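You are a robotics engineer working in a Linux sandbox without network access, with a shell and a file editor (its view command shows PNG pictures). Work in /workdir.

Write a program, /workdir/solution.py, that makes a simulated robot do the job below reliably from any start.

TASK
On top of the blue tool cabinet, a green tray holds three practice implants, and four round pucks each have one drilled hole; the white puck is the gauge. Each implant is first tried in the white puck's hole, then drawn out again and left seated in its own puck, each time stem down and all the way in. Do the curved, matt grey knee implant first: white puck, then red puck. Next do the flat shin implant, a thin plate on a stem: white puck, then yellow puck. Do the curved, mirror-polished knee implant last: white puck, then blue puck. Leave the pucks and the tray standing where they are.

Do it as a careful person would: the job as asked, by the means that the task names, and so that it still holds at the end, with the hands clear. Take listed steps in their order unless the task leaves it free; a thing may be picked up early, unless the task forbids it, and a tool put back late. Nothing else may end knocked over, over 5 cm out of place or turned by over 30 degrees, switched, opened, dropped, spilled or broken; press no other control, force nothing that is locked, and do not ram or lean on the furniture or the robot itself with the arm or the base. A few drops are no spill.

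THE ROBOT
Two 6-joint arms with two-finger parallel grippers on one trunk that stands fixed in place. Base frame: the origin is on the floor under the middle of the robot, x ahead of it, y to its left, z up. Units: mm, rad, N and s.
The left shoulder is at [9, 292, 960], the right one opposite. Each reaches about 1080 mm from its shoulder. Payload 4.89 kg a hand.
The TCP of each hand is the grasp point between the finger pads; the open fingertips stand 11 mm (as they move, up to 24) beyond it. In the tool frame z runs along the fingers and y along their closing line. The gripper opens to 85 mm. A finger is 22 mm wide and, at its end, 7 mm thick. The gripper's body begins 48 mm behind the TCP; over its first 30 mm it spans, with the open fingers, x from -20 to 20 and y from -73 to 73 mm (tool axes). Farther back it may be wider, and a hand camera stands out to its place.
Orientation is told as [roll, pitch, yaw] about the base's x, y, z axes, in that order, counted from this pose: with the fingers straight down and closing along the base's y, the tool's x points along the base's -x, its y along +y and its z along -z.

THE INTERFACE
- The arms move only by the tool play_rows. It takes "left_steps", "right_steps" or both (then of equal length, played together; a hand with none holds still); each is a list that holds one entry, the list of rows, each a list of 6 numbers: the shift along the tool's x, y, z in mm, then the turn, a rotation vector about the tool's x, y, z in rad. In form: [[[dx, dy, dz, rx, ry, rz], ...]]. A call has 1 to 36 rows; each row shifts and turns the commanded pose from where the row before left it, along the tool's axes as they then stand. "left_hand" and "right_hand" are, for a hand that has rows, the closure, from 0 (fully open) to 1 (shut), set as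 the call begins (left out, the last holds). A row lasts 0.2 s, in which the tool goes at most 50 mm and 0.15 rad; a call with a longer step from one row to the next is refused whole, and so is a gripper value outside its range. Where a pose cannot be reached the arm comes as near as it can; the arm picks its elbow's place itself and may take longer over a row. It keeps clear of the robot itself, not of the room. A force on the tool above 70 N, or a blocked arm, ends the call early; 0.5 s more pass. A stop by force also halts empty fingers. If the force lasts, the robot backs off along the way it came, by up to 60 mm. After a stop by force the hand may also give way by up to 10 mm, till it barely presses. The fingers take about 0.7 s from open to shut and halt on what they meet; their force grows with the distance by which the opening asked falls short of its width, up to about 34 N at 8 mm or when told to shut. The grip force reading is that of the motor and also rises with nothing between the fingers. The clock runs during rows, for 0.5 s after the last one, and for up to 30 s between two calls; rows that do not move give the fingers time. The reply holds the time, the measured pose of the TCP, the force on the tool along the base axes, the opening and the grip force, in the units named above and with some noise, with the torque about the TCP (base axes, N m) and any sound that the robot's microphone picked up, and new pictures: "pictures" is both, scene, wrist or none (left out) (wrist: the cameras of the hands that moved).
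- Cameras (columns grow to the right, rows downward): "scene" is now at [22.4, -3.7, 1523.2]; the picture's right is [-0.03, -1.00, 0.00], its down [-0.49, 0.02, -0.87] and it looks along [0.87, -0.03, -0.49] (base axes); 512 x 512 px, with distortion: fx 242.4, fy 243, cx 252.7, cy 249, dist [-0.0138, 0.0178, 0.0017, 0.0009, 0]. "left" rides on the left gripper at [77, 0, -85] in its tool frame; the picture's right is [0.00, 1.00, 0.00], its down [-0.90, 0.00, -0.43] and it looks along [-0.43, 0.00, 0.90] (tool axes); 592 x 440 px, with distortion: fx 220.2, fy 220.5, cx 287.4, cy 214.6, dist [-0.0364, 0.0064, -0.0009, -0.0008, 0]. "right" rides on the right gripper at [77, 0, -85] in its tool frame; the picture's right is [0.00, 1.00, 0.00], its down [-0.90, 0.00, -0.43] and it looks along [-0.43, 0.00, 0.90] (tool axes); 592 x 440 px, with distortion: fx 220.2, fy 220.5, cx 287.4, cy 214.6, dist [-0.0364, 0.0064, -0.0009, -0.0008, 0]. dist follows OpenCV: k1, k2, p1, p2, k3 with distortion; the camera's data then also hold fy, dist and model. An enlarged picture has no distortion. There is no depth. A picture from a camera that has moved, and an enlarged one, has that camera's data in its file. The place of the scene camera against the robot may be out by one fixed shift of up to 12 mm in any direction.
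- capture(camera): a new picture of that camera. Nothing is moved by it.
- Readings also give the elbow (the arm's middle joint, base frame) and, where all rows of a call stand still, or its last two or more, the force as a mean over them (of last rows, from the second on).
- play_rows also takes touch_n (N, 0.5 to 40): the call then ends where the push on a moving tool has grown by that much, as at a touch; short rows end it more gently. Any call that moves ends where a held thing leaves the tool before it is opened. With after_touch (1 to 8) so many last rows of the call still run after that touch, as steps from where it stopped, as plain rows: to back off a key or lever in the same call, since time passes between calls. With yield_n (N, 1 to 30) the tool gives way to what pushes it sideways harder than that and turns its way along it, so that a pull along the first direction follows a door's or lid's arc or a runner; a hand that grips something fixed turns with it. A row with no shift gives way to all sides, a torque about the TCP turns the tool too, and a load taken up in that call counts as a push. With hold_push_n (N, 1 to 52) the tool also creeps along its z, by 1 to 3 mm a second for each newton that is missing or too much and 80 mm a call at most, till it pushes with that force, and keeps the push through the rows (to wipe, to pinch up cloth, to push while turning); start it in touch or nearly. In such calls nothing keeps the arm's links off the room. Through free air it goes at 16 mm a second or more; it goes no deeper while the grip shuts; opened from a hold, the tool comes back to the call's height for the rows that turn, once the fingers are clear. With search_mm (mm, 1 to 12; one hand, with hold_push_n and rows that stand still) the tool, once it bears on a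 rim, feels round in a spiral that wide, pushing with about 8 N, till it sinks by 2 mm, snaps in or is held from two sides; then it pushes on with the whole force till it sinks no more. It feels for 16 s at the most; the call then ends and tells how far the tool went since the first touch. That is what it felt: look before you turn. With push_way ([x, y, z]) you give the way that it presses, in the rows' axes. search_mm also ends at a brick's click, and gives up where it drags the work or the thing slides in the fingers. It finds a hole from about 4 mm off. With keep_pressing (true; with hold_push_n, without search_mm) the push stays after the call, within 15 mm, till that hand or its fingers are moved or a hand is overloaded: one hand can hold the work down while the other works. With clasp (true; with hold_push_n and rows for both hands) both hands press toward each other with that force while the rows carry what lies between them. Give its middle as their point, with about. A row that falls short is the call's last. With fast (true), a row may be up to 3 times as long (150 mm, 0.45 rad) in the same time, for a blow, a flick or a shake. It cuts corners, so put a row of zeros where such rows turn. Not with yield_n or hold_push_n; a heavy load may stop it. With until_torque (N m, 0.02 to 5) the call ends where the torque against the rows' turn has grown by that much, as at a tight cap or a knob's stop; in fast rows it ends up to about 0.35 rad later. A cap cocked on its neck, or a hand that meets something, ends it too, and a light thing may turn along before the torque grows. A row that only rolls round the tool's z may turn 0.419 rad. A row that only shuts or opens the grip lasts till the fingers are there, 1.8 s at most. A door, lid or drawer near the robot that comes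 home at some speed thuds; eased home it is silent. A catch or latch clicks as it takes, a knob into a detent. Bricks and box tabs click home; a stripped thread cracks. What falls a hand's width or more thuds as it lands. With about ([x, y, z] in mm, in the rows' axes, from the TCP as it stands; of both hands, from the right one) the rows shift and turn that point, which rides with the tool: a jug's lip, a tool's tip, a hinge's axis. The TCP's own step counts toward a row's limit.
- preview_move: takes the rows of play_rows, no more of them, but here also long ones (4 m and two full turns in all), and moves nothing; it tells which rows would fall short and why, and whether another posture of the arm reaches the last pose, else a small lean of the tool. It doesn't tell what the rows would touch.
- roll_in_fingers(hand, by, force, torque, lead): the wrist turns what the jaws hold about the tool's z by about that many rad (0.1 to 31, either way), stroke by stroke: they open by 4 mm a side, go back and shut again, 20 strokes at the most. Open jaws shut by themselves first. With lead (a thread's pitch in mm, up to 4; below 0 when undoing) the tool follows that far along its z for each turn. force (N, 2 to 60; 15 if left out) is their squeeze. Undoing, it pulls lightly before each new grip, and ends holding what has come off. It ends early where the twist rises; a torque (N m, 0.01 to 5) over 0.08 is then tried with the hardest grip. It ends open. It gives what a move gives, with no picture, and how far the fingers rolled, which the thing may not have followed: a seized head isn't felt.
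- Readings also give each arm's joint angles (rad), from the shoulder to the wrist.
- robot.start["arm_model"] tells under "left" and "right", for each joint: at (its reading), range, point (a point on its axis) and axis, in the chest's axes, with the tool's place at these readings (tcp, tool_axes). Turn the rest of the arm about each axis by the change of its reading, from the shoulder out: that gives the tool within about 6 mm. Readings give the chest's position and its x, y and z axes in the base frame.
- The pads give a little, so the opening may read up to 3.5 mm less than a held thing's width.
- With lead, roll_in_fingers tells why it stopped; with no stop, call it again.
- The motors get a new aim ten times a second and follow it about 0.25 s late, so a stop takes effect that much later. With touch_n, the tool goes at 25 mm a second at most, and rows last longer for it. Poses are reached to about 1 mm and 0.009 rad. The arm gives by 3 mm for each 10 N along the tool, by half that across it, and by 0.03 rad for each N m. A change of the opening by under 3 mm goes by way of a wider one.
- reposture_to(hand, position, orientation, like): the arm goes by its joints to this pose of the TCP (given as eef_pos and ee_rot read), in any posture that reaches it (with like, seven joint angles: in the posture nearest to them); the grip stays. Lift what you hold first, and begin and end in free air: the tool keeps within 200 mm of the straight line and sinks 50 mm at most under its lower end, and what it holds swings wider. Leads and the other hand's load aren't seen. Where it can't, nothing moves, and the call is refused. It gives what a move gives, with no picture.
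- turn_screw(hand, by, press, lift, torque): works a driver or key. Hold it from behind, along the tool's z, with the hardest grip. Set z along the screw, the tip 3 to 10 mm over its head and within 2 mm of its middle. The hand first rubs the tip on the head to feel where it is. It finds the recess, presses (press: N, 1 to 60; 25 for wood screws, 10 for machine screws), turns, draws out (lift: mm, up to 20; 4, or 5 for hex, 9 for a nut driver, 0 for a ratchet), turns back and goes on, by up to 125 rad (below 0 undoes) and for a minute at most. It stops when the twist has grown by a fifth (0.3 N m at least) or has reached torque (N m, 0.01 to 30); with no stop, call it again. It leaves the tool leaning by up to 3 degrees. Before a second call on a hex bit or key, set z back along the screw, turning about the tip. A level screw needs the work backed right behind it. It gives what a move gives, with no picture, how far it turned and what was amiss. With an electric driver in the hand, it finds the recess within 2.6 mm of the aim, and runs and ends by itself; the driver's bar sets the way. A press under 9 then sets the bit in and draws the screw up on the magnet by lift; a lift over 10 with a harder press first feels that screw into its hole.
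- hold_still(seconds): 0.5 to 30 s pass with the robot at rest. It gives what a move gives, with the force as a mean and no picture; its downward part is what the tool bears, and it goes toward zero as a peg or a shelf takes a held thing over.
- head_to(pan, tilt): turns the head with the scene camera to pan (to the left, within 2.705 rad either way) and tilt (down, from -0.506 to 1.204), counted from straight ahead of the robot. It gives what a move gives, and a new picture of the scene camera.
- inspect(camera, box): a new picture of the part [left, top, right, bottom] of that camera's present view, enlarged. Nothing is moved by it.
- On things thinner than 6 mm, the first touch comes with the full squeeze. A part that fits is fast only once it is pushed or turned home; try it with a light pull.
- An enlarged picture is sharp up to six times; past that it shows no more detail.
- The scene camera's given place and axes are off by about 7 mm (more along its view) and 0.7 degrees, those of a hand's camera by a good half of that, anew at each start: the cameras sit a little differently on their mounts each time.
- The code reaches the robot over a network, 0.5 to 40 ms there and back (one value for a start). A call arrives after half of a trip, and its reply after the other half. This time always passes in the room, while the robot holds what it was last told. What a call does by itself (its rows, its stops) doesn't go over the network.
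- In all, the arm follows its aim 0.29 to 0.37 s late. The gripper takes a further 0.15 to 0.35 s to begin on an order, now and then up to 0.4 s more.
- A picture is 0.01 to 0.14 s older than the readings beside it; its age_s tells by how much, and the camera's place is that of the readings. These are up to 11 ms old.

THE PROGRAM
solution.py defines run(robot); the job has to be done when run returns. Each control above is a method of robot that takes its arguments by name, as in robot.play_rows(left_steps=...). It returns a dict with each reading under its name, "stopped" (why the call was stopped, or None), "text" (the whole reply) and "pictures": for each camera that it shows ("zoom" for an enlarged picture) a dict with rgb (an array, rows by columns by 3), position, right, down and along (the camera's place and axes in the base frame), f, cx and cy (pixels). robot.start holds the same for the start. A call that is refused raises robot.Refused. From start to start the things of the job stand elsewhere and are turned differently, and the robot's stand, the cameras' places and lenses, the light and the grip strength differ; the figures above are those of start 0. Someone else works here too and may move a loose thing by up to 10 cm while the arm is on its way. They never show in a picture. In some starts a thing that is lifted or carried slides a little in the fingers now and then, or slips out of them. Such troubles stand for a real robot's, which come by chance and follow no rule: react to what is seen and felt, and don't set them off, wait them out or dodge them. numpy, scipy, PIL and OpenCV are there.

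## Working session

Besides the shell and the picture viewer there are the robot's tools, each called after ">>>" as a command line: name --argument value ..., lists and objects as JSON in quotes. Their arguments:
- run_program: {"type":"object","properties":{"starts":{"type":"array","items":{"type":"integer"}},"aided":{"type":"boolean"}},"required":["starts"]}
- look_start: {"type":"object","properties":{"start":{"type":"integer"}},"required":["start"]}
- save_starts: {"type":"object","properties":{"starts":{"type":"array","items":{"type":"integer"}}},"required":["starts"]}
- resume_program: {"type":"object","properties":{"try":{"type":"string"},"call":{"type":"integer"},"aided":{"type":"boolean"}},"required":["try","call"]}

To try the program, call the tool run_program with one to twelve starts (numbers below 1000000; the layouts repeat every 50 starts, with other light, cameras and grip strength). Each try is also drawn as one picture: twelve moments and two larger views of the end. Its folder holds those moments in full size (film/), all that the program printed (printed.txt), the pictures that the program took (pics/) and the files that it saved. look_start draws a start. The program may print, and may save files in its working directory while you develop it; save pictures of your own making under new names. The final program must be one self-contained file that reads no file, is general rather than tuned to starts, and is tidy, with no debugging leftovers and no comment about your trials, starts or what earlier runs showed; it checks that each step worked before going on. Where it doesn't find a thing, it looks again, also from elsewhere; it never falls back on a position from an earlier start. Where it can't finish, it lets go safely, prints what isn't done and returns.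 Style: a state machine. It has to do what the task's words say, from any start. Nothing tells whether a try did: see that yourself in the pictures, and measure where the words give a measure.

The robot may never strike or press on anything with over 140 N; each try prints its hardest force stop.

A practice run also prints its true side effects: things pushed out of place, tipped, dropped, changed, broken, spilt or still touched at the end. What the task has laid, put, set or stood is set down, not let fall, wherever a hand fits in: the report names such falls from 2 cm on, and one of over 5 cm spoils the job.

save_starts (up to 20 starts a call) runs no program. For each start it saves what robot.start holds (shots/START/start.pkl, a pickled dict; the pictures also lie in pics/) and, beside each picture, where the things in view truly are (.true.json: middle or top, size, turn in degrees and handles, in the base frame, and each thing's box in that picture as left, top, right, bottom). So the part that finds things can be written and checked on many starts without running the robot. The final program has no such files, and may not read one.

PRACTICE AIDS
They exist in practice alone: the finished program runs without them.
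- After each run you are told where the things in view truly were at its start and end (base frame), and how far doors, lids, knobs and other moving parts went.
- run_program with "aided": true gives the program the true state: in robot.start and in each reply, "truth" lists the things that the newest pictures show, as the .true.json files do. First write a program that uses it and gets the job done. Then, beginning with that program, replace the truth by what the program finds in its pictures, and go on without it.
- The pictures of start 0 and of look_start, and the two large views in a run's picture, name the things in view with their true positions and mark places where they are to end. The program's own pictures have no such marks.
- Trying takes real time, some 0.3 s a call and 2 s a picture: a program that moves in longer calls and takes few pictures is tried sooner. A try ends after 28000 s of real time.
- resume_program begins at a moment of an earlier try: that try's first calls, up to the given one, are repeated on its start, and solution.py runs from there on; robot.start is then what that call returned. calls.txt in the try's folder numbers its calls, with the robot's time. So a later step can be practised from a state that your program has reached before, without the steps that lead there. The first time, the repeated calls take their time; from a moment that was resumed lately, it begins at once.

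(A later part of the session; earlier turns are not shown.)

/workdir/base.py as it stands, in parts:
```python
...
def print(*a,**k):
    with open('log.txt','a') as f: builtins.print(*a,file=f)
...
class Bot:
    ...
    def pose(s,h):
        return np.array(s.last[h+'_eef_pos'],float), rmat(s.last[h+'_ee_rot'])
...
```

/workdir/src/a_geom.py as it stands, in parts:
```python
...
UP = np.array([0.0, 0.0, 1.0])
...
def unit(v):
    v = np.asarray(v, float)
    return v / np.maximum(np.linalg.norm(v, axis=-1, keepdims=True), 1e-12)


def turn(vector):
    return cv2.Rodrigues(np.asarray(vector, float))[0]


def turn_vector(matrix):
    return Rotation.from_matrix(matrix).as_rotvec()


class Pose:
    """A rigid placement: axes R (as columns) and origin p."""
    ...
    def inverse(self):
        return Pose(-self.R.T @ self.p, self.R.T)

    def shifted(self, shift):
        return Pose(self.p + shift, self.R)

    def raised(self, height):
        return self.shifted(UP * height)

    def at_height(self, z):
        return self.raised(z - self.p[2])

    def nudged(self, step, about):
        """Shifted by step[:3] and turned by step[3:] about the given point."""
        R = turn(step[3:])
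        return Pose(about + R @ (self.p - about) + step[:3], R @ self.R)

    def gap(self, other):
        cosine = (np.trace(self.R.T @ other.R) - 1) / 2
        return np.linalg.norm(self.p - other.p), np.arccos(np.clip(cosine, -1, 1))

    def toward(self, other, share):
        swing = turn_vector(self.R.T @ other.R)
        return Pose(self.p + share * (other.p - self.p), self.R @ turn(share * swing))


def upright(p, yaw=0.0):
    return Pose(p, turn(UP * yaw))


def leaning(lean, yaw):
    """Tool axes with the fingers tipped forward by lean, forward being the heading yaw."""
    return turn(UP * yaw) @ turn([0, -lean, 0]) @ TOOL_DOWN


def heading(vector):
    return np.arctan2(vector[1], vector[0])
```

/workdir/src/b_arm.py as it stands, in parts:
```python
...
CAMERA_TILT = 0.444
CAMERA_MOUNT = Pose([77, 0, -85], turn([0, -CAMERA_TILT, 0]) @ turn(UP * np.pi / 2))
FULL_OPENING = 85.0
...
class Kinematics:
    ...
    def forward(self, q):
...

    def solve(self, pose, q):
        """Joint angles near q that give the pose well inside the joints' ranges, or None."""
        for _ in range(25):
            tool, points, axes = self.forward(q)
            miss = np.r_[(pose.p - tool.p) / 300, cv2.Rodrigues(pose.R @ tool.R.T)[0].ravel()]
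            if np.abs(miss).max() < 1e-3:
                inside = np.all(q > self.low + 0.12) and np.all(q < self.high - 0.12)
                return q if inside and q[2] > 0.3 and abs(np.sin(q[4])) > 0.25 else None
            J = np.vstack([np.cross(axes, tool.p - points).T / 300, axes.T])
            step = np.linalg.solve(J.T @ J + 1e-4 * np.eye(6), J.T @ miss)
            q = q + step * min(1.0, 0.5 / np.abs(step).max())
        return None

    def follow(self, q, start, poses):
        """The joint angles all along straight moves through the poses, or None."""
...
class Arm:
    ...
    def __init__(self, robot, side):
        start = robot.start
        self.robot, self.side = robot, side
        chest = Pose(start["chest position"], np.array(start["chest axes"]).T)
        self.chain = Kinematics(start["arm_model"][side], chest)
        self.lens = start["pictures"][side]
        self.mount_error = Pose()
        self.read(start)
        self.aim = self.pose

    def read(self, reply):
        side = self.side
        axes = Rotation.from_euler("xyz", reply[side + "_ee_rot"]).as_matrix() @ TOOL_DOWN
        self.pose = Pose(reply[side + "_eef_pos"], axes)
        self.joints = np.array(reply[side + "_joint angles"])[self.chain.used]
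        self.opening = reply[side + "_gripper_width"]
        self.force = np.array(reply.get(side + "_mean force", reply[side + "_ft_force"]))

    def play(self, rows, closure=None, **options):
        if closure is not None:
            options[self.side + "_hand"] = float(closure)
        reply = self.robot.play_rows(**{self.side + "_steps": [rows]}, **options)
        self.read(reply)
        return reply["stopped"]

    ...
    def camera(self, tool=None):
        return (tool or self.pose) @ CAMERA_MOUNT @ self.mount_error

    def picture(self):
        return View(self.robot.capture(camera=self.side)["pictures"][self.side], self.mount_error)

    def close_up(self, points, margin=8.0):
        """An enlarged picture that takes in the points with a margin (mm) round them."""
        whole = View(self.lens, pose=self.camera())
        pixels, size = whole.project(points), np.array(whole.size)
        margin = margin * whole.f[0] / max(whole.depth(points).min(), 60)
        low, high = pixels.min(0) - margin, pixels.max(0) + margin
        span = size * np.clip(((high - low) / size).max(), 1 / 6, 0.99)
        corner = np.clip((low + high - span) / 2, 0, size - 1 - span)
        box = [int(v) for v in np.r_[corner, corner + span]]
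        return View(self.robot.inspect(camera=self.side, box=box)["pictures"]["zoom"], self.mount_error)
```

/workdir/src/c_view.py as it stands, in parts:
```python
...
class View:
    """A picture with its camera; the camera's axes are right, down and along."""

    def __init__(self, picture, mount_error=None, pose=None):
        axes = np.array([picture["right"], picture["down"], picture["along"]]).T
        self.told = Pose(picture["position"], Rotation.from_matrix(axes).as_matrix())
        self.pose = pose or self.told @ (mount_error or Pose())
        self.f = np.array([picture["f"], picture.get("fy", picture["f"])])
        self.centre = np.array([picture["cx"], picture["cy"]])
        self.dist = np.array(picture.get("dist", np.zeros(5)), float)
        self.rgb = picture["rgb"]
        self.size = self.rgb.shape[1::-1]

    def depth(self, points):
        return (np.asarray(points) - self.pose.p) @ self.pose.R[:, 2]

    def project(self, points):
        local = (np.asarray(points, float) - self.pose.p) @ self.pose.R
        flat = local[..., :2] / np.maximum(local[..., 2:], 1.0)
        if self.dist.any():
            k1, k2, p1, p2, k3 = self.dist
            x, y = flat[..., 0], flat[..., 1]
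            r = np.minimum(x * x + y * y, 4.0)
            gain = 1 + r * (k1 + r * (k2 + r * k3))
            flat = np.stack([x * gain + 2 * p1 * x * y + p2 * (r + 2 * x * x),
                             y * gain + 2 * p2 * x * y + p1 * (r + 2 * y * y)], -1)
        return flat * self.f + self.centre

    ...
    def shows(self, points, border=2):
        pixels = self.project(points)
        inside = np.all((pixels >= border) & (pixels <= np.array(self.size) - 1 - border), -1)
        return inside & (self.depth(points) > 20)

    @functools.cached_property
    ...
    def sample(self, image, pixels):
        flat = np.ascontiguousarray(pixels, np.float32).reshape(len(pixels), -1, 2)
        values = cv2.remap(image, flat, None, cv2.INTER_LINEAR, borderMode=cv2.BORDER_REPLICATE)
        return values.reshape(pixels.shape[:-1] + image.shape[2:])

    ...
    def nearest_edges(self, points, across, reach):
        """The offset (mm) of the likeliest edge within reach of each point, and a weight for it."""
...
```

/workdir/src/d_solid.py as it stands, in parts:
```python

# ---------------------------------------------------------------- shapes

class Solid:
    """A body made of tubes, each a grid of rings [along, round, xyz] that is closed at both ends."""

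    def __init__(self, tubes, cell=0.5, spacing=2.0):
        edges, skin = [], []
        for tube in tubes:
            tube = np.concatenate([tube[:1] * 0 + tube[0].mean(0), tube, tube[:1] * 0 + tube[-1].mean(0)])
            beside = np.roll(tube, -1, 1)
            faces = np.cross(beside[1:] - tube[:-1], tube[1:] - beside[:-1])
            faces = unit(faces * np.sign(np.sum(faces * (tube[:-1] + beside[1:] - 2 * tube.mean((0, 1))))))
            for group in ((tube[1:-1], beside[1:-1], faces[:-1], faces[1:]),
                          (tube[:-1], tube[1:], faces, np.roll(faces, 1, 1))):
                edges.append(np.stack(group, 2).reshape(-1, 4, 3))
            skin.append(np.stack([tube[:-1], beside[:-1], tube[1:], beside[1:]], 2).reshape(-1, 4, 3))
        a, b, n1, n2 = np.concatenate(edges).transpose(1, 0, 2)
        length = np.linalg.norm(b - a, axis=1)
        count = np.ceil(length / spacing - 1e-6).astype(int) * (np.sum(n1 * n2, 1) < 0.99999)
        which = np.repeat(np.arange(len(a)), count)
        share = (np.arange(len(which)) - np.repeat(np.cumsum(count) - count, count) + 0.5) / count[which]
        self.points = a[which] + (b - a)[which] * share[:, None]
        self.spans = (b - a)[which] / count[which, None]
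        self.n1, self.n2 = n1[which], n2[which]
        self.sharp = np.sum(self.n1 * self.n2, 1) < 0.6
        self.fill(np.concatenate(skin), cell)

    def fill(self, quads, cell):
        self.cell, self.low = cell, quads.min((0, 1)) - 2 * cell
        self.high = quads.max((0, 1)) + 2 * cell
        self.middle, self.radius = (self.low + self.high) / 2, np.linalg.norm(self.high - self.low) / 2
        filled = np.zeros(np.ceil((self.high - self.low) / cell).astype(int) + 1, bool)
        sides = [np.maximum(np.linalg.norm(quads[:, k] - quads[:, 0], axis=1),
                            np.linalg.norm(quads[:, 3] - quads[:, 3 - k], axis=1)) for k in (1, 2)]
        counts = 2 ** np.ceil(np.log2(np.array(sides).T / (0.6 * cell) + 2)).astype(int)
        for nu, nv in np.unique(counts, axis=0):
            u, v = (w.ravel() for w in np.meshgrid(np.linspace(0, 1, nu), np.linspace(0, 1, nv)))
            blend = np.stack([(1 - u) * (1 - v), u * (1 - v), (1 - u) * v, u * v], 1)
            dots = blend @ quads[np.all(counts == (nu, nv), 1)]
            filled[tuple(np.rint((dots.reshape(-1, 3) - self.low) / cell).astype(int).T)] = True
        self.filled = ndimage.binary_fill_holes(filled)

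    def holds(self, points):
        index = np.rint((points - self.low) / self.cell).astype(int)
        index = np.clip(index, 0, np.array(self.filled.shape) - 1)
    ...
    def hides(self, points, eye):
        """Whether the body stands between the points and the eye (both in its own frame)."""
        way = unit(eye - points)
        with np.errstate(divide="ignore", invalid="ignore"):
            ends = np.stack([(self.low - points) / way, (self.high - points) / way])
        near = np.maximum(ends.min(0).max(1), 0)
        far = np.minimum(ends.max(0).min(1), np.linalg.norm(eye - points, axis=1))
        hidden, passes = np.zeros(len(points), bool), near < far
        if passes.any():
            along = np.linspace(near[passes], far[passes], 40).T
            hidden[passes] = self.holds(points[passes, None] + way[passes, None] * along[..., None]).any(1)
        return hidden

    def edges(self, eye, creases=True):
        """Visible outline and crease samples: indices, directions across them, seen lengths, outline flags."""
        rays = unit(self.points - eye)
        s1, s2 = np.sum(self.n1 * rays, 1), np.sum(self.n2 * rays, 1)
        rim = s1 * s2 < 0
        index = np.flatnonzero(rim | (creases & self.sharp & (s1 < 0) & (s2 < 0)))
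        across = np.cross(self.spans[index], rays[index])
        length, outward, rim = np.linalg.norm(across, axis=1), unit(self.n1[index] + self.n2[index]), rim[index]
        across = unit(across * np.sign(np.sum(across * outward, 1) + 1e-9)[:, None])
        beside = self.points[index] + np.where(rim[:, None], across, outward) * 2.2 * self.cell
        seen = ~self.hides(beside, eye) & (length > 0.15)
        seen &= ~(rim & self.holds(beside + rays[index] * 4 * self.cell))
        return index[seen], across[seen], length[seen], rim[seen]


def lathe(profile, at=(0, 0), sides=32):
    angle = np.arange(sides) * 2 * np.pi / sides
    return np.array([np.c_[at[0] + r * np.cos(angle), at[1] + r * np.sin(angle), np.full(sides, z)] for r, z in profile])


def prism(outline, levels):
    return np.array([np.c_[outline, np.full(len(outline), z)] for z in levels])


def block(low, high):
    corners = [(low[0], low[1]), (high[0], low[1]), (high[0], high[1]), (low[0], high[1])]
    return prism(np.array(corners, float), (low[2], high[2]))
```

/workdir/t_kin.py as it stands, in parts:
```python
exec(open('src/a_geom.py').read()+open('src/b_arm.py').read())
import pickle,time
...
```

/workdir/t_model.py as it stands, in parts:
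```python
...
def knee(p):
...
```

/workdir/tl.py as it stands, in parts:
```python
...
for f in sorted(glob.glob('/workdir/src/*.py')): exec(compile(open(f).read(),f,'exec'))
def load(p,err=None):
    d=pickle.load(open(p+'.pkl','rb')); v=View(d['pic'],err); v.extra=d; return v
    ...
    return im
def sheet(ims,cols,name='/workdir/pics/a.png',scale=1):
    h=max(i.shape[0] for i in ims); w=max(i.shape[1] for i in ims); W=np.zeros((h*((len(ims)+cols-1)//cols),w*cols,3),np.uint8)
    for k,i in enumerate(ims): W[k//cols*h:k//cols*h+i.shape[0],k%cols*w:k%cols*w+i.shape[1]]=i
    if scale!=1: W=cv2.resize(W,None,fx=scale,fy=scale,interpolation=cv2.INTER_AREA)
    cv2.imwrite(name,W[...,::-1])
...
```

View /workdir/pics/a.png

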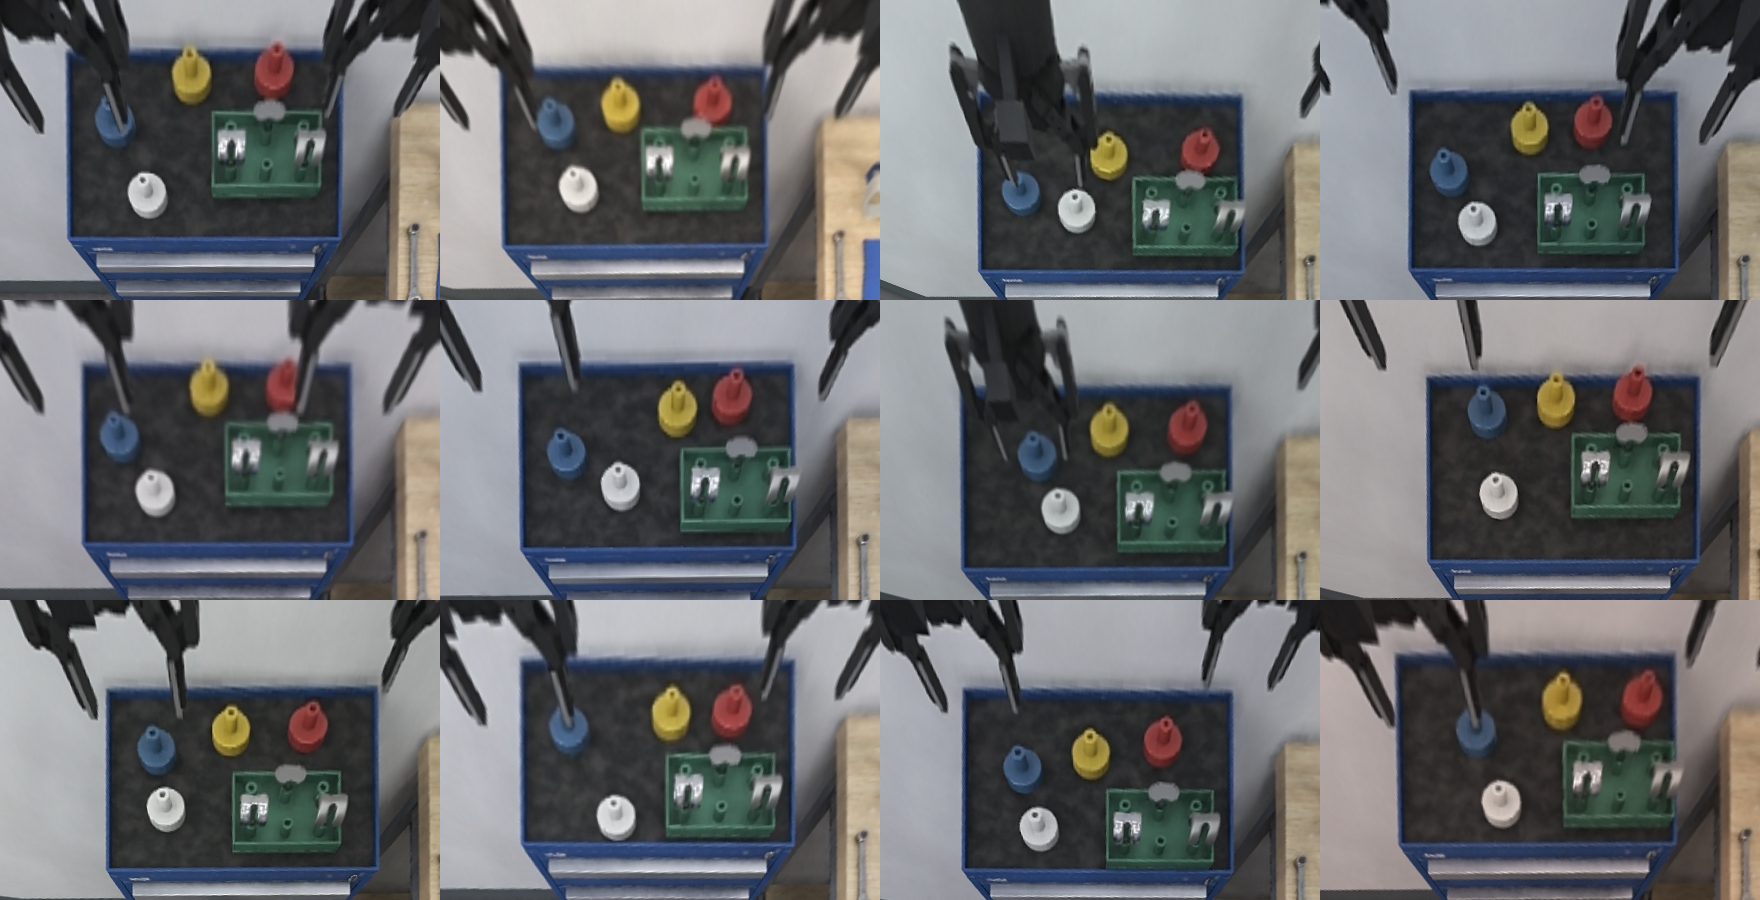

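```bash
cd /workdir && python - <<'EOF'
import re
s=open('src/d_solid.py').read()
s=s.replace('''class Solid:
    """A body made of tubes, each a grid of rings [along, round, xyz] that is closed at both ends."""

    def __init__(self, tubes, cell=0.5, spacing=2.0):
        edges, skin = [], []
''','''def passage(points, eye, low, high):
    """The way from each point to the eye, and the distances along it at which it enters and leaves a box."""
    way = unit(eye - points) + 1e-9
    ends = np.stack([(low - points) / way, (high - points) / way])
    return way, np.maximum(ends.min(0).max(-1), 0), np.minimum(ends.max(0).min(-1), np.linalg.norm(eye - points, axis=-1))


class Solid:
    """A body made of tubes, each a grid of rings [along, round, xyz] that is closed at both ends."""

    def __init__(self, tubes, cell=0.5, spacing=2.0, creases=True):
        edges, skin = [], []
''')
s=s.replace('''        self.sharp = np.sum(self.n1 * self.n2, 1) < 0.6
        self.fill(np.concatenate(skin), cell)
''','''        self.sharp = creases & (np.sum(self.n1 * self.n2, 1) < 0.6)
        self.fill(np.concatenate(skin), cell)
''')
s=s.replace('''        self.filled = ndimage.binary_fill_holes(filled)
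''','''        self.filled = ndimage.binary_fill_holes(filled)
        dots = np.argwhere(filled) * cell + self.low
        self.skin = dots[np.unique(np.floor((dots - self.low) / 2) @ (1e6, 1e3, 1), return_index=True)[1]]
''')
a=s.index('        way = unit(eye - points)\n        with np.errstate'); b=s.index('        hidden, passes = np.zeros')
s=s[:a]+'        way, near, far = passage(points, eye, self.low, self.high)\n'+s[b:]
s=s.replace('def edges(self, eye, creases=True):\n        """Visible outline and crease samples: indices, directions across them, seen lengths, outline flags."""','def edges(self, eye):\n        """Samples of the outlines and creases that the eye sees: points, directions across them, lengths."""')
s=s.replace('(creases & self.sharp & (s1 < 0) & (s2 < 0))','(self.sharp & (s1 < 0) & (s2 < 0))')
s=s.replace('return index[seen], across[seen], length[seen], rim[seen]','return self.points[index[seen]], across[seen], length[seen]')
s+='''

def knee_solid():
    """The knee implant: a C-shaped shell round the y axis, notched toward -x, its stem's tip at the origin."""
    first, last, notch = np.radians([-103.7, 117.1, -14.6])
    tail = np.array([0, 0.4, 1.3, 3, 5.5, 9]) / 28
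    angles = np.r_[first + tail, np.radians([-74, -66, -58, -50, -42]), notch - np.array([6, 3.6, 1.8, 0.6, 0]) / 28,
                   np.radians(np.linspace(-9, 90, 12)), last - tail[::-1]]
    arc, rings = np.linspace(0, np.pi / 2, 5), []
    for angle in angles:
        from_end = min(angle - first, last - angle) * 28
        corner = (6.6 if angle < 0 else 8.8) * (1 - np.sqrt(1 - (1 - min(from_end / 9, 1)) ** 2))
        cleft = np.sqrt(1 - (1 - np.clip((notch - angle) * 28 / 9, 0, 1)) ** 2)
        inner, outer = 8.7 * cleft + corner * (angle < 0), 29.87 - corner
        lining = min(19.4 / max(np.cos(angle), 0.1), 21.8 / max(abs(np.sin(angle)), 0.1),
                     20.3 / max(np.cos(abs(angle) - np.pi / 4), 0.1))
        scale = min(1, (outer - inner) / 15)
        shoulder, lip = 6.9 * scale, 6.2 * cleft * scale + 0.5
        y = np.r_[outer - shoulder * (1 - np.cos(arc)), np.linspace(outer - shoulder, inner + lip, 7)[1:-1],
                  inner + lip * (1 - np.cos(arc[::-1]))]
        drop = np.r_[2.57 * (1 - np.sin(arc)), np.zeros(5), 1.6 * cleft * (1 - np.sin(arc[::-1]))]
        radius = 28.66 - 2 * np.exp(-(y / 9.5) ** 2) - drop - 1.07 * (1 - min(from_end / 6, 1)) ** 2
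        y, radius = np.r_[inner, outer, y], np.r_[lining, lining, np.maximum(radius, lining + 0.3)]
        rings.append(np.c_[radius * np.sin(angle), y, 49.12 + radius * np.cos(angle)])
    stem = lathe([(5, 0), (6, 1), (6, 56.3), (9.6, 66.5), (9.6, 69)], sides=24)
    solid = Solid([np.array(rings), np.array(rings) * (1, -1, 1), stem])
    solid.spans[(np.abs(solid.points[:, 1]) < 0.05) & (np.abs(solid.spans[:, 1]) < 0.05) & (solid.points[:, 2] > 30)] = 0
    return solid


def shin_solid():
    """The shin implant: a kidney-shaped plate, notched toward -x, its stem's tip at the origin."""
    angle = np.linspace(0, 2 * np.pi, 48, endpoint=False)
    y = 34.7 * np.sign(np.sin(angle)) * np.abs(np.sin(angle)) ** 0.9
    x = np.maximum(23.3 * np.sign(np.cos(angle)) * np.abs(np.cos(angle)) ** 0.9, -15 - 0.36 * np.abs(y))
    outline = np.c_[x, y]
    along = unit(np.roll(outline, -1, 0) - np.roll(outline, 1, 0))
    recess = outline + 2.3 * along[:, ::-1] * (-1, 1)
    plate = np.concatenate([prism(outline, (46.5, 52)), prism(recess, (52, 50.6))])
    fin = np.array([block((3, -1.3, 34.8), (6, 1.3, 34.8))[0], block((3, -1.3, 46.5), (21.3, 1.3, 46.5))[0]])
    stem = lathe([(5, 0), (6, 1), (6, 34), (8.4, 44), (8.4, 46)], sides=24)
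    return Solid([plate, stem, upright((0, 0, 0), 1.83)(fin), upright((0, 0, 0), -1.83)(fin)])


def puck_solid():
    profile = [(44.6, 0), (46, 1.4), (46, 18.6), (44.6, 20), (16, 20), (16, 45.1), (15.1, 46), (7.9, 46), (6.9, 45), (6.9, 20)]
    return Solid([lathe(profile, sides=48)], creases=False)


def tray_solid():
    basin = [block((-87.5 + inset, -130 + inset, z), (87.5 - inset, 130 - inset, z))[0]
             for inset, z in ((0, 0), (0, 26.3), (5.8, 26.3), (5.8, 8))]
    boss = [(13.8, 7), (13.8, 33.2), (13, 34), (8.2, 34), (7.2, 33), (7.2, 8)]
    return Solid([np.array(basin)] + [lathe(boss, hole[:2], 24) for hole in TRAY_HOLES], cell=1.0, spacing=3.0)


def fingertip(opening):
    """How far the fingertips stand beyond the TCP."""
    return 11 + 0.91 * (np.sqrt(57 ** 2 - (opening / 2 - 4.5) ** 2) - 42.5)


def hand_boxes(opening):
    """The gripper as boxes [low corner, high corner] in the tool's frame."""
    half, tip = opening / 2, fingertip(opening)
    boxes = [((-20, -38, -100), (20, 38, -48)), ((-38, -38, -150), (38, 38, -85)), ((-60, -22, -135), (95, 22, -87))]
    for x, near, far, back, front in ((11, half, half + 7.5, tip - 38, tip), (8, half, half + 14, tip - 38, tip - 6),
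                                      (14, half - 3, half + 31, tip - 56, tip - 38),
                                      (20, 0, max(half + 31, 64), -84, tip - 52)):
        boxes += [((-x, near, back), (x, far, front)), ((-x, -far, back), (x, -near, front))]
    return np.array(boxes, float)


@functools.cache
def hand_points(opening):
    """Points on the edges of the gripper's boxes, and on their middle lines."""
    points = []
    for low, high in hand_boxes(opening):
        for axis in range(3):
            counts = [int((high - low)[k] / 7) + 2 if k == axis else 3 for k in range(3)]
            points += itertools.product(*map(np.linspace, low, high, counts))
    return np.unique(np.round(points, 1), axis=0)
'''
s=s.replace('''# ---------------------------------------------------------------- shapes

''','''# ---------------------------------------------------------------- shapes

HOLE_DEPTH = 26.0
PUCK_HOLES = [(0, 0, 20)]
TRAY_HOLES = [(x, y, 8) for x in (-42.5, 42.5) for y in (-85, 0, 85)]


''')
open('src/d_solid.py','w').write(s)

s=open('src/c_view.py').read()
s=s.replace('''    def __init__(self, picture, mount_error=None, pose=None):
''','''    def __init__(self, picture, arm=None, pose=None):
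''').replace('''        self.pose = pose or self.told @ (mount_error or Pose())
''','''        self.pose = pose or (self.told @ arm.mount_error if arm else self.told)
        self.hand = arm and (arm.pose.inverse(), hand_boxes(arm.opening)[3:] + np.array([-1.5, 1.5])[:, None])
''').replace('''        return inside & (self.depth(points) > 20)
''','''        seen = inside & (self.depth(points) > 20)
        if self.hand:
            to_tool, boxes = self.hand
            _, near, far = passage(to_tool(points)[..., None, :], to_tool(self.pose.p), boxes[:, 0], boxes[:, 1])
            seen &= np.all(near >= far, -1)
        return seen
''')
open('src/c_view.py','w').write(s)
s=open('src/b_arm.py').read()
s=s.replace('["pictures"][self.side], self.mount_error)','["pictures"][self.side], self)').replace('["zoom"], self.mount_error)','["zoom"], self)')
open('src/b_arm.py','w').write(s)
EOF
cat > src/e_fit.py <<'EOF'


# ---------------------------------------------------------------- fitting shapes to pictures

MOUNT_SLACK = (4, 4, 4, 0.01, 0.01, 0.01)


class Thing:
    """A loose thing; an implant that stands in a hole knows its holder."""

    def __init__(self, name, solid, holes=(), grips=(), rests=()):
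        self.name, self.solid, self.holes, self.grips, self.rests = name, solid, holes, grips, rests
        self.pose = self.holder = None

    @property
    def middle(self):
        return self.pose(self.solid.middle)

    @property
    def surface(self):
        return self.pose(self.solid.skin[::5])

    def hides(self, points, eye):
        to_own = self.pose.inverse()
        return self.solid.hides(to_own(points), to_own(eye))

    def edges(self, view, scene):
        """The edge samples that the view should show, as Solid.edges gives them but in the base frame."""
        points, across, length = self.solid.edges(self.pose.inverse()(view.pose.p))
        points, across = self.pose(points), across @ self.pose.R.T
        seen = view.shows(points)
        for other in scene:
            if other is not self and other.pose and seen.any():
                seen[seen] = ~other.hides(points[seen] + unit(view.pose.p - points[seen]) * 2, view.pose.p)
        return points[seen], across[seen], length[seen]

    def agreement(self, views, scene):
        """The share of its edges that the views bear out."""
        found, total = 0.0, 20.0
        for view in views:
            points, across, length = self.edges(view, scene)
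            if len(points):
                reach = max(0.5, 1.3 * view.grain(self.middle))
                offset, weight = view.nearest_edges(points, across, reach)
                found += np.sum(length * weight * np.exp(-(offset / reach) ** 4))
                total += length.sum()
        return found / total

    def fit(self, views, scene, slack, reaches, frame=None, arm=None):
        """Moves the pose till its edges lie on those in the views, and returns their agreement.

        The slack tells how far it may be out, along and about the frame's axes; the reaches how far
        edges are looked for, round by round. With an arm, that camera's mount is fitted as well.
        """
        frame, expected, mount = frame or Pose(self.middle), self.pose, arm and arm.mount_error
        stiffness = np.diag(np.r_[slack, MOUNT_SLACK if arm else ()] ** -2.0)
        moved = np.zeros(len(stiffness))
        for reach in reaches:
            slopes, offsets, weights, widths = [], [], [], []
            for view in views:
                points, across, length = self.edges(view, scene)
                if len(points):
                    width = max(reach, view.grain(self.middle))
                    offset, weight = view.nearest_edges(points, across, width)
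                    lever = points - frame(moved[:3])
                    slope = [across @ frame.R, np.cross(lever, across) @ frame.R]
                    if arm:
                        slope += [-across @ view.pose.R, -np.cross(points - view.pose.p, across) @ view.pose.R]
                    slopes.append(np.hstack(slope))
                    offsets.append(offset)
                    weights.append(weight * length / (0.4 + width ** 2))
                    widths.append(np.full(len(offset), 0.6 * width))
            if not slopes:
                return 0.0
            slope, offset, weight, width = map(np.concatenate, (slopes, offsets, weights, widths))
            step = np.zeros(len(moved))
            for _ in range(4):
                trust = weight / (1 + ((offset - slope @ step) / width) ** 2)
                step = np.linalg.solve(slope.T @ (slope * trust[:, None]) + stiffness,
                                       slope.T @ (trust * offset) - stiffness @ moved)
            moved += step
            self.pose = expected.nudged(np.r_[frame.R @ moved[:3], frame.R @ moved[3:6]], frame.p)
            if arm:
                arm.mount_error = mount @ Pose(moved[6:9], turn(moved[9:]))
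                for view in views:
                    view.pose = view.told @ arm.mount_error
        return self.agreement(views, scene)
EOF
python - <<'EOF'
s=open('/workdir/src/c_view.py').read()
s=s.replace('''    def project(self, points):''','''    def grain(self, point):
        """The size (mm) of a pixel at the point."""
        return self.depth(point) / self.f[0]

    def project(self, points):''')
open('/workdir/src/c_view.py','w').write(s)
s=open('/workdir/tl.py').read()
a=s.index('def load('); b=s.index('def sheet(')
s=s[:a]+'''class FakeArm:
    def __init__(s,err=None,pose=None,opening=85): s.mount_error=err or Pose(); s.pose=pose; s.opening=opening
def mkview(pic,err=None,opening=85):
    v=View(pic)
    if err is None: return v
    return View(pic,FakeArm(err,v.told@CAMERA_MOUNT.inverse(),opening))
def load(p,err=None,opening=85):
    d=pickle.load(open(p+'.pkl','rb')); v=mkview(d['pic'],err,opening); v.extra=d; return v
def loadpic(p,err=None,opening=85):
    d=json.load(open(p+'.json')); d['rgb']=cv2.imread(p+'.png')[...,::-1].copy(); return mkview(d,err,opening)
def draw(v,things,scale=1,scene=None,gamma=1):
    im=cv2.resize((255*(v.rgb/255)**gamma).astype(np.uint8),None,fx=scale,fy=scale,interpolation=cv2.INTER_CUBIC)
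    for t in things:
        X,k,l=t.edges(v,things if scene is None else scene)
        for (x,y) in (v.project(X)+.5)*scale-.5:
            cv2.circle(im,(int(x*16),int(y*16)),12,(255,0,0),-1,cv2.LINE_AA,4)
    return im
'''+s[b:]
open('/workdir/tl.py','w').write(s)
EOF
cat > t1.py <<'EOF'
from tl import *
t=time.time(); K,S,P,T=knee_solid(),shin_solid(),puck_solid(),tray_solid(); print(time.time()-t,[len(s.skin) for s in (K,S,P,T)],len(hand_points(85)))
D='runs/009_start0/'; E={k:Pose(*v) for k,v in pickle.load(open('err1.pkl','rb')).items()}
tray=Thing('tray',T); tray.pose=Pose([684,-103,960])
v=load(D+'T1',E['R'])
t=time.time(); print(tray.fit([v],[],(10,10,.5,.002,.002,.1),(6,4,3,2,1,.5)),tray.pose.p,time.time()-t)
sc=[tray]
for n,s,h in (('matt',K,0),('pol',K,2),('shin',S,4)):
    th=Thing(n,s); th.pose=tray.pose@Pose(TRAY_HOLES[h]); sc.append(th); t=time.time()
    print(n,th.agreement([v],sc),th.fit([v],sc,(1,1,.5,.02,.02,.2),(2,1.5,1,.5),Pose(th.pose.p)),th.pose.p,turn_vector(th.pose.R),time.time()-t)
print(tray.agreement([v],sc))
w=Thing('white',P); w.pose=Pose([592,184,960]); arm=FakeArm(); V=[load(D+f'Rw{i}',Pose()) for i in (0,1,3,5)]
t=time.time(); print(w.fit(V,[],(20,20,10,.001,.001,.001),(6,5,4,3,2,1.5,1,.7,.5,.4,.3),arm=arm),w.pose.p,arm.mount_error.p,np.degrees(turn_vector(arm.mount_error.R)),time.time()-t)
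sheet([draw(v,sc,2)],1)
EOF
python t1.py
```

```text
1.2385451793670654 [4781, 2428, 6226, 39652] 1779
0.6869368208193288 [ 680.5  -100.47  960.22] 0.20353341102600098
matt 0.7302708984702334 0.7360709941183736 [ 637.75 -185.41  967.74] [0.   0.01 0.  ] 0.06138730049133301
pol 0.5890713806711303 0.6018109168411784 [638.09 -15.56 968.05] [ 0. -0. -0.] 0.0699014663696289
shin 0.7123565013039299 0.7190775913939506 [ 722.57 -100.28  968.32] [0.01 0.   0.01] 0.07995152473449707
0.825438261151165
0.9030744648951985 [588.59 187.64 959.93] [-2.3  -3.51  1.18] [-0.34  0.46 -0.35] 0.4681875705718994
```

View /workdir/pics/a.png

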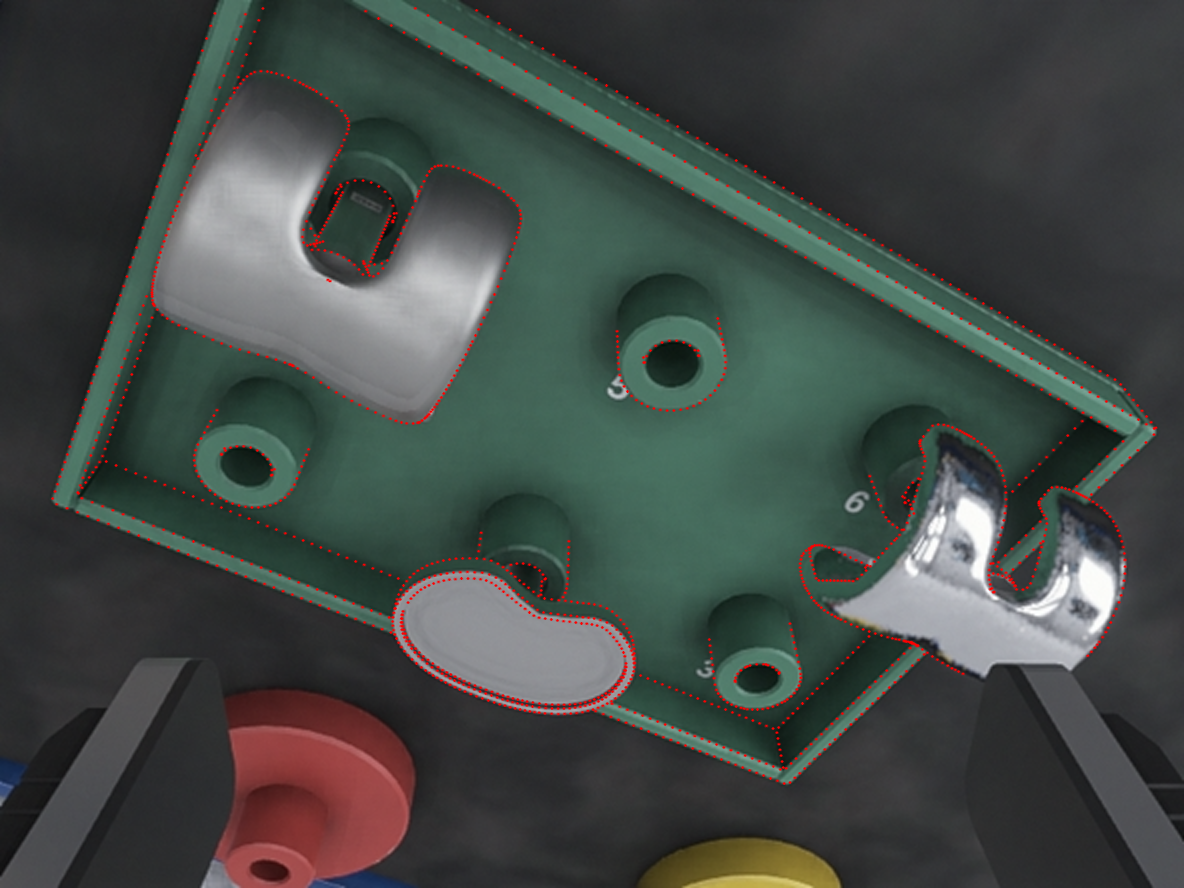

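```bash
cd /workdir
cat > src/f_find.py <<'EOF'


# ---------------------------------------------------------------- finding things

CABINET_HEIGHT = 960.0
CABINET_SIZE = np.array([460.0, 675.0])
MAP_LOW, MAP_HIGH = np.array([250.0, -660.0]), np.array([1150.0, 660.0])
HUES = {"red": (0, 11, 80), "yellow": (25, 9, 100), "green": (77, 17, 45), "blue": (107, 9, 65)}


class ColourMap:
    """A picture laid flat on a level plane, seen from above."""

    CELL = 3.0

    def __init__(self, view, level):
        x, y = np.meshgrid(*(np.arange(a, b, self.CELL) for a, b in zip(MAP_LOW, MAP_HIGH)), indexing="ij")
        self.places = np.stack([x, y, np.full(x.shape, level)], -1)
        self.seen = view.shows(self.places)
        smooth = cv2.GaussianBlur(view.rgb, (0, 0), 0.7)
        self.hsv = cv2.cvtColor(view.sample(smooth, view.project(self.places)), cv2.COLOR_RGB2HSV).astype(int)

    def mask(self, colour):
        hue, saturation, value = self.hsv.transpose(2, 0, 1)
        if colour in HUES:
            middle, spread, least = HUES[colour]
            mask = (np.abs((hue - middle + 90) % 180 - 90) <= spread) & (saturation > least) & (value > 30)
        else:
            mask = (saturation < 65) & ((value > 125) if colour == "white" else (value < 95))
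        return mask & self.seen

    def cover(self, colour, corners, scale=1.0):
        """For each place, the share of a convex footprint laid there that has the colour."""
        cells = np.rint(cv2.convexHull(np.float32(corners[:, 1::-1] * scale / self.CELL))[:, 0]).astype(np.int32)
        half = np.abs(cells).max()
        kernel = cv2.fillConvexPoly(np.zeros((2 * half + 1,) * 2, np.float32), cells + half, 1)
        return cv2.filter2D(np.float32(self.mask(colour)), -1, kernel / kernel.sum(), borderType=cv2.BORDER_CONSTANT)

    def cabinet(self):
        """The low and high corner of the cabinet's top, a dark mat inside a blue rim; None if it isn't seen."""
        corners = np.array(list(itertools.product((-0.5, 0.5), repeat=2))) * CABINET_SIZE
        rim = self.cover("blue", corners, 1.02) * 1.02 ** 2 - self.cover("blue", corners, 0.96) * 0.96 ** 2
        score = np.minimum(rim / 0.12, 1) * self.cover("dark", corners)
        middle = self.places[np.unravel_index(score.argmax(), score.shape)][:2]
        return (middle - CABINET_SIZE / 2, middle + CABINET_SIZE / 2) if score.max() > 0.12 else None

    def likely_poses(self, thing, top, level):
        """Where patches of the thing's colour and size lie on the cabinet's top, the best first."""
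        yaws = np.arange(-0.5, 0.5, 1 / 24) * np.pi if len(thing.holes) > 1 else [0.0]
        footprints = [upright((0, 0, 0), yaw)(thing.solid.skin[::7]) for yaw in yaws]
        scores = np.array([1.5 * self.cover(thing.colour, f) - self.cover(thing.colour, f, 1.3) * 0.845 for f in footprints])
        best = scores.max(0) * np.all((self.places[..., :2] > top[0] + 20) & (self.places[..., :2] < top[1] - 20), -1)
        for _ in range(3):
            cell = np.unravel_index(best.argmax(), best.shape)
            if best[cell] > 0.22:
                yield upright(self.places[cell], yaws[scores[:, cell[0], cell[1]].argmax()]).at_height(level)
            best[np.linalg.norm(self.places - self.places[cell], axis=-1) < 40] = 0


def seated_poses(implant, holder, hole, views, scene):
    """The best fit of the implant to the views if it stands in that hole: its agreement and pose."""
    trial, scored = Thing(implant.name, implant.solid), []
    for yaw in np.arange(24) * np.pi / 12:
        trial.pose = holder.pose @ upright(hole, yaw)
        scored.append((trial.agreement(views, scene, 2.0), trial.pose))
    fitted = []
    for _, trial.pose in sorted(scored, key=lambda pair: -pair[0])[:3]:
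        fitted.append((trial.fit(views, scene, (1, 1, 0.5, 0.02, 0.02, 0.3), (3, 2, 1.5, 1, 0.6), Pose(trial.pose.p)), trial.pose))
    return max(fitted, key=lambda pair: pair[0])


def glitter(knee, views):
    """How much fine detail a knee's outer face shows: much if it mirrors the room, little if it is matt."""
    angle, y = (v.ravel() for v in np.meshgrid(np.linspace(-1.2, 1.2, 50), np.r_[-23:-12, 13:24]))
    normals = np.c_[np.sin(angle), 0 * y, np.cos(angle)]
    points, detail = knee.pose(28.6 * normals + np.c_[0 * y, y, 0 * y + 49]), []
    for view in views:
        seen = view.shows(points) & (np.sum(normals @ knee.pose.R.T * unit(view.pose.p - points), 1) > 0.45)
        fine = view.tones - cv2.GaussianBlur(view.tones, (0, 0), 1.2 / view.grain(knee.middle))
        detail += list(np.linalg.norm(view.sample(fine, view.project(points)), axis=-1).ravel()[seen])
    return np.mean(detail)
EOF
cat > src/g_plan.py <<'EOF'


# ---------------------------------------------------------------- grips

X, Y = np.eye(3)[:2]
STANDOFF = 60.0
BEST_LEAN = 0.45


class Grip:
    """A way to hold an implant: the tool's pose in the implant's frame, the width there, the opening before."""

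    def __init__(self, contact, closing, way_in, width, bite, room, cost):
        axes = np.array([np.cross(closing, way_in), closing, way_in]).T
        self.tool = Pose(contact + way_in * (bite - fingertip(width)), axes)
        self.width, self.gape, self.cost = width, min(width + room, FULL_OPENING), cost

    def is_free(self, solid):
        """Whether the open hand can come in along its fingers without meeting the implant."""
        points, boxes = self.tool.inverse()(solid.skin[::3])[:, None], hand_boxes(self.gape)
        within = np.all((points[..., :2] > boxes[:, 0, :2] - 1) & (points[..., :2] < boxes[:, 1, :2] + 1), -1)
        return not np.any(within & (points[..., 2] < boxes[:, 1, 2] + 4))


def grips_about(contact, closing, width, cost, bites):
    """Grips at one pair of contacts, from all round the closing line."""
    grips = []
    for lean, side, (bite, room, extra) in itertools.product(
            np.arange(-20, 22) * 0.15, (1, -1), ((bites[0], 24, 0), (bites[0], 12, 0.5), (bites[1], 24, 0.4), (bites[1], 12, 0.9))):
        way_in = np.sin(lean) * np.cross(closing, UP) - np.cos(lean) * UP
        grips.append(Grip(np.array(contact, float), side * closing, way_in, width, bite, room, cost + extra))
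    return grips


def stem_grips(height):
    return [grip for yaw in np.arange(12) * np.pi / 12
            for grip in grips_about((0, 0, height), turn(UP * yaw) @ X, 12, 1.0, (18, 10))]


def knee_grips():
    grips = stem_grips(13)
    for angle in np.radians([0, -30, 30, -60, 60, -88, 90]):
        grips += grips_about((23.5 * np.sin(angle), 0, 49 + 23.5 * np.cos(angle)), Y, 60, abs(angle), (20, 11))
    for y in (-14, 14):
        grips += grips_about((0, y, 49), X, 57, 1.0, (18, 9))
    return grips


def shin_grips():
    grips = stem_grips(13) + grips_about((0, 0, 49), Y, 69, 1.0, (14, 7))
    for y, cost in ((0, 0), (-10, 0.6), (10, 0.6)):
        grips += grips_about((0.4, y, 49), X, 43, cost, (15, 8))
    return grips


def aiming_cost(solid, tool):
    """How ill a hold suits putting the stem in a hole under the eye of the hand's own camera."""
    lean, eye = np.arccos(np.clip(-tool.R[2, 2], -1, 1)), tool(CAMERA_MOUNT.p)
    tip = np.array([[0, 0, 0], [0, 0, 7]]) + 8 * unit(eye * (1, 1, 0))
    if lean > 1.15 or eye[2] < 30 or solid.hides(tip, eye).any():
        return np.inf
    return 1.5 * abs(lean - BEST_LEAN) + 0.2 * (eye[0] > 50)


# ---------------------------------------------------------------- planning moves

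HEADROOM = 14.0


class Terrain:
    """The heights of the cabinet's top, its rim, the wall behind it and the things on it."""

    CELL = 2.0

    def __init__(self, top, level, things):
        self.things, self.level = things, level
        heights = np.full(((MAP_HIGH - MAP_LOW) / self.CELL).astype(int), level, np.float32)
        (front, right), (back, left) = self.cells(np.array(top))
        heights[:, :right - 30] = heights[:, left + 30:] = level + 200
        heights[front - 5:back + 5, right - 30:left + 30] = level + 22
        heights[front + 10:back - 10, right + 10:left - 10] = level
        heights[back - 4:] = level + 1000
        for thing in things:
            skin = thing.pose(thing.solid.skin)
            np.maximum.at(heights, tuple(self.cells(skin).T), skin[:, 2].astype(np.float32))
        self.tight, self.wide = (cv2.dilate(heights, cv2.getStructuringElement(cv2.MORPH_ELLIPSE, (k, k))) for k in (3, 9))

    def cells(self, points):
        return ((np.clip(points[:, :2], MAP_LOW, MAP_HIGH - 1) - MAP_LOW) / self.CELL).astype(int)

    def crowding(self, points):
        """A cost for how near the points come to anything; infinite where they touch."""
        cells = tuple(self.cells(points).T)
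        if np.min(points[:, 2] - self.tight[cells]) < 1.5:
            return np.inf
        return float(np.clip(1 - np.min(points[:, 2] - self.wide[cells]) / 4, 0, 1)) * 0.7

    def tallest(self, start, end):
        """The top of the tallest thing that is near the line between two places, or may be put there."""
        line = np.linspace(start[:2], end[:2], 12)
        near = [thing for thing in self.things if np.linalg.norm(line - thing.middle[:2], axis=1).min() < 140 + thing.solid.radius]
        return max([self.level + 46] + [thing.surface[:, 2].max() for thing in near])

    def route(self, arm, joints, start, end, body):
        """Poses that take the body (points in the tool's frame) over everything to the end, and the joints there."""
        floor, middle = self.tallest(start.p, end.p) + HEADROOM, (start.p + end.p) / 2

        def lack(pose):
            return max(0.0, floor - pose(body)[:, 2].min())

        for by_way_of in ([], [Pose(middle, leaning(0.3, heading(middle - arm.shoulder)))]):
            corners = [pose.raised(lack(pose)) for pose in [start] + by_way_of + [end]]
            dip = max(lack(a.toward(b, share)) for a, b in zip(corners, corners[1:]) for share in (0.25, 0.5, 0.75))
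            poses = [pose.raised(dip) for pose in corners] + [end]
            course = arm.chain.follow(joints, start, poses)
            if course and all(self.crowding(arm.chain.wrist_points(q)) < np.inf for q in course):
                return poses, course[-1]
        return None

    def best_goal(self, arm, joints, start, tool, width, goals, body, limit=np.inf):
        """The cheapest goal (cost, pose of the implant) to which a hold can take it from the start, or None."""
        options = []
        for cost, goal in goals:
            end = goal @ tool
            options.append((cost + arm.strain(end) + 0.1 * start.gap(end)[1], goal, end))
        options.sort(key=lambda option: option[0])
        best, tries = None, 0
        for cost, goal, end in options:
            if cost >= limit or tries == 6:
                break
            cost += self.crowding(sweep(end, width, min(width + 16, FULL_OPENING)))
            if cost < limit:
                tries += 1
                way = self.route(arm, joints, start, end, body)
                if way and arm.chain.follow(way[1], end, [backed_off(end)]):
                    best, limit = (cost, goal), cost
        return best

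    def best_grasp(self, arms, implant, goals, aimed):
        """The cheapest arm and grip that take the implant to one of the goals, or None."""
        options = []
        for grip in implant.grips:
            if (implant.pose.R @ grip.tool.R[:, 2])[2] < -0.2:
                pose = implant.pose @ grip.tool
                cost = grip.cost + grip.failures + (aiming_cost(implant.solid, grip.tool) if aimed else 0)
                if cost < np.inf:
                    cost += self.crowding(sweep(pose, grip.width, grip.gape))
                    options += [(cost + arm.strain(pose) + 0.05 * arm.parked, arm, grip, pose) for arm in arms]
        best, limit = None, np.inf
        for cost, arm, grip, pose in sorted(options, key=lambda option: option[0]):
            if cost >= limit:
                break
            if not grip.is_free(implant.solid):
                continue
            way = self.route(arm, arm.joints, arm.pose, backed_off(pose), hand_points(grip.gape))
            course = way and arm.chain.follow(way[1], backed_off(pose), [pose])
            if course:
                body = np.vstack([hand_points(grip.width), grip.tool.inverse()(implant.solid.skin[::5])])
                found = self.best_goal(arm, course[-1], pose, grip.tool, grip.width, goals, body, limit - cost)
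                if found:
                    best, limit = (arm, grip), cost + found[0]
        return best


def backed_off(tool, distance=STANDOFF):
    return tool.shifted(-distance * tool.R[:, 2])


def sweep(tool, width, gape):
    """Points of the hand as it comes in along its fingers and closes."""
    return np.vstack([tool(hand_points(width))] + [backed_off(tool, back)(hand_points(gape)) for back in (0, 12, 30)])


def viewpoint(target, distance, slant, yaw):
    """The tool's pose that has its camera look at the target, slant off the vertical, toward the heading yaw."""
    axes = leaning(slant - CAMERA_TILT, yaw)
    return Pose(target - axes @ (distance * CAMERA_MOUNT.R[:, 2] + CAMERA_MOUNT.p), axes)
EOF
python - <<'EOF'
s=open('/workdir/src/g_plan.py').read()
s=s.replace("min(width + room, FULL_OPENING), cost\n","min(width + room, FULL_OPENING), cost\n        self.failures = 0\n")
open('/workdir/src/g_plan.py','w').write(s)
s=open('/workdir/src/b_arm.py').read()
s=s.replace('''    def solve(self, pose, q):''','''    def wrist_points(self, q):
        """Points round the housings of the wrist's joints."""
        tool, points, _ = self.forward(q)
        centres = np.vstack([points[3:], tool([0, 0, -242])])
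        return (centres[:, None] + 62 * np.vstack([np.eye(3), -np.eye(3)])).reshape(-1, 3)

    def solve(self, pose, q):''')
s=s.replace('''        self.mount_error = Pose()
        self.read(start)
''','''        self.shoulder = self.chain.points[0]
        self.mount_error, self.calibrated, self.parked = Pose(), False, False
        self.read(start)
''')
s=s.replace('''    def play(self, rows''','''    def strain(self, tool):
        """A cost for how far out and how far off its easy posture the arm has to go for the pose."""
        stretch = np.linalg.norm(tool([0, 0, -242]) - self.shoulder)
        ease = Pose(tool.p, leaning(0.4, heading(tool.p - self.shoulder))).gap(tool)[1]
        return np.inf if stretch > 910 else max(0, stretch - 600) / 1000 + max(0, stretch - 800) / 100 + 0.15 * ease ** 2

    def play(self, rows''')
open('/workdir/src/b_arm.py','w').write(s)
s=open('/workdir/src/e_fit.py').read()
s=s.replace('''    def __init__(self, name, solid, holes=(), grips=(), rests=()):
        self.name, self.solid, self.holes, self.grips, self.rests = name, solid, holes, grips, rests
''','''    def __init__(self, name, solid, colour=None, holes=(), grips=(), rests=()):
        self.name, self.solid, self.colour = name, solid, colour
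        self.holes, self.grips, self.rests = holes, grips, rests
''').replace('def agreement(self, views, scene):','def agreement(self, views, scene, tolerance=0.5):').replace('reach = max(0.5, 1.3','reach = max(tolerance, 1.3')
open('/workdir/src/e_fit.py','w').write(s)
EOF
cat > t2.py <<'EOF'
from tl import *
P,T=puck_solid(),tray_solid()
for s in range(30):
    st=pickle.load(open(f'shots/{s}/start.pkl','rb')); v=View(st['pictures']['scene'])
    TT={t['name']:t for t in json.load(open(f'shots/{s}/pics/000_scene.true.json'))['things']}
    t=time.time(); m=ColourMap(v,975); top=m.cabinet(); out=[]
    d=TT['top tool cabinet drawer']['centre']
    for c in ('white','red','yellow','blue','green'):
        th=Thing(c,T if c=='green' else P,c,TRAY_HOLES if c=='green' else PUCK_HOLES); ps=list(m.likely_poses(th,top,960))
        tr=TT.get(c+' puck socket',{}).get('top') or TT.get('socket tray',{}).get('centre') or [0,0]
        if ps:
            th.pose=ps[0]; a=th.fit([v],[],(8,8,1,.002,.002,.1),(6,4,3))
            out.append(f"{np.round(th.pose.p[:2]-tr[:2]).astype(int).tolist()}{a:.2f}/{len(ps)}")
        else: out.append('none')
    print(s,((top[0]+top[1])/2-d[:2]).astype(int),*out,round(time.time()-t,1))
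EOF
python t2.py
```

```text
Traceback (most recent call last):
  File "/workdir/t2.py", line 7, in <module>
    d=TT['top tool cabinet drawer']['centre']
      ~~^^^^^^^^^^^^^^^^^^^^^^^^^^^
KeyError: 'top tool cabinet drawer'
```

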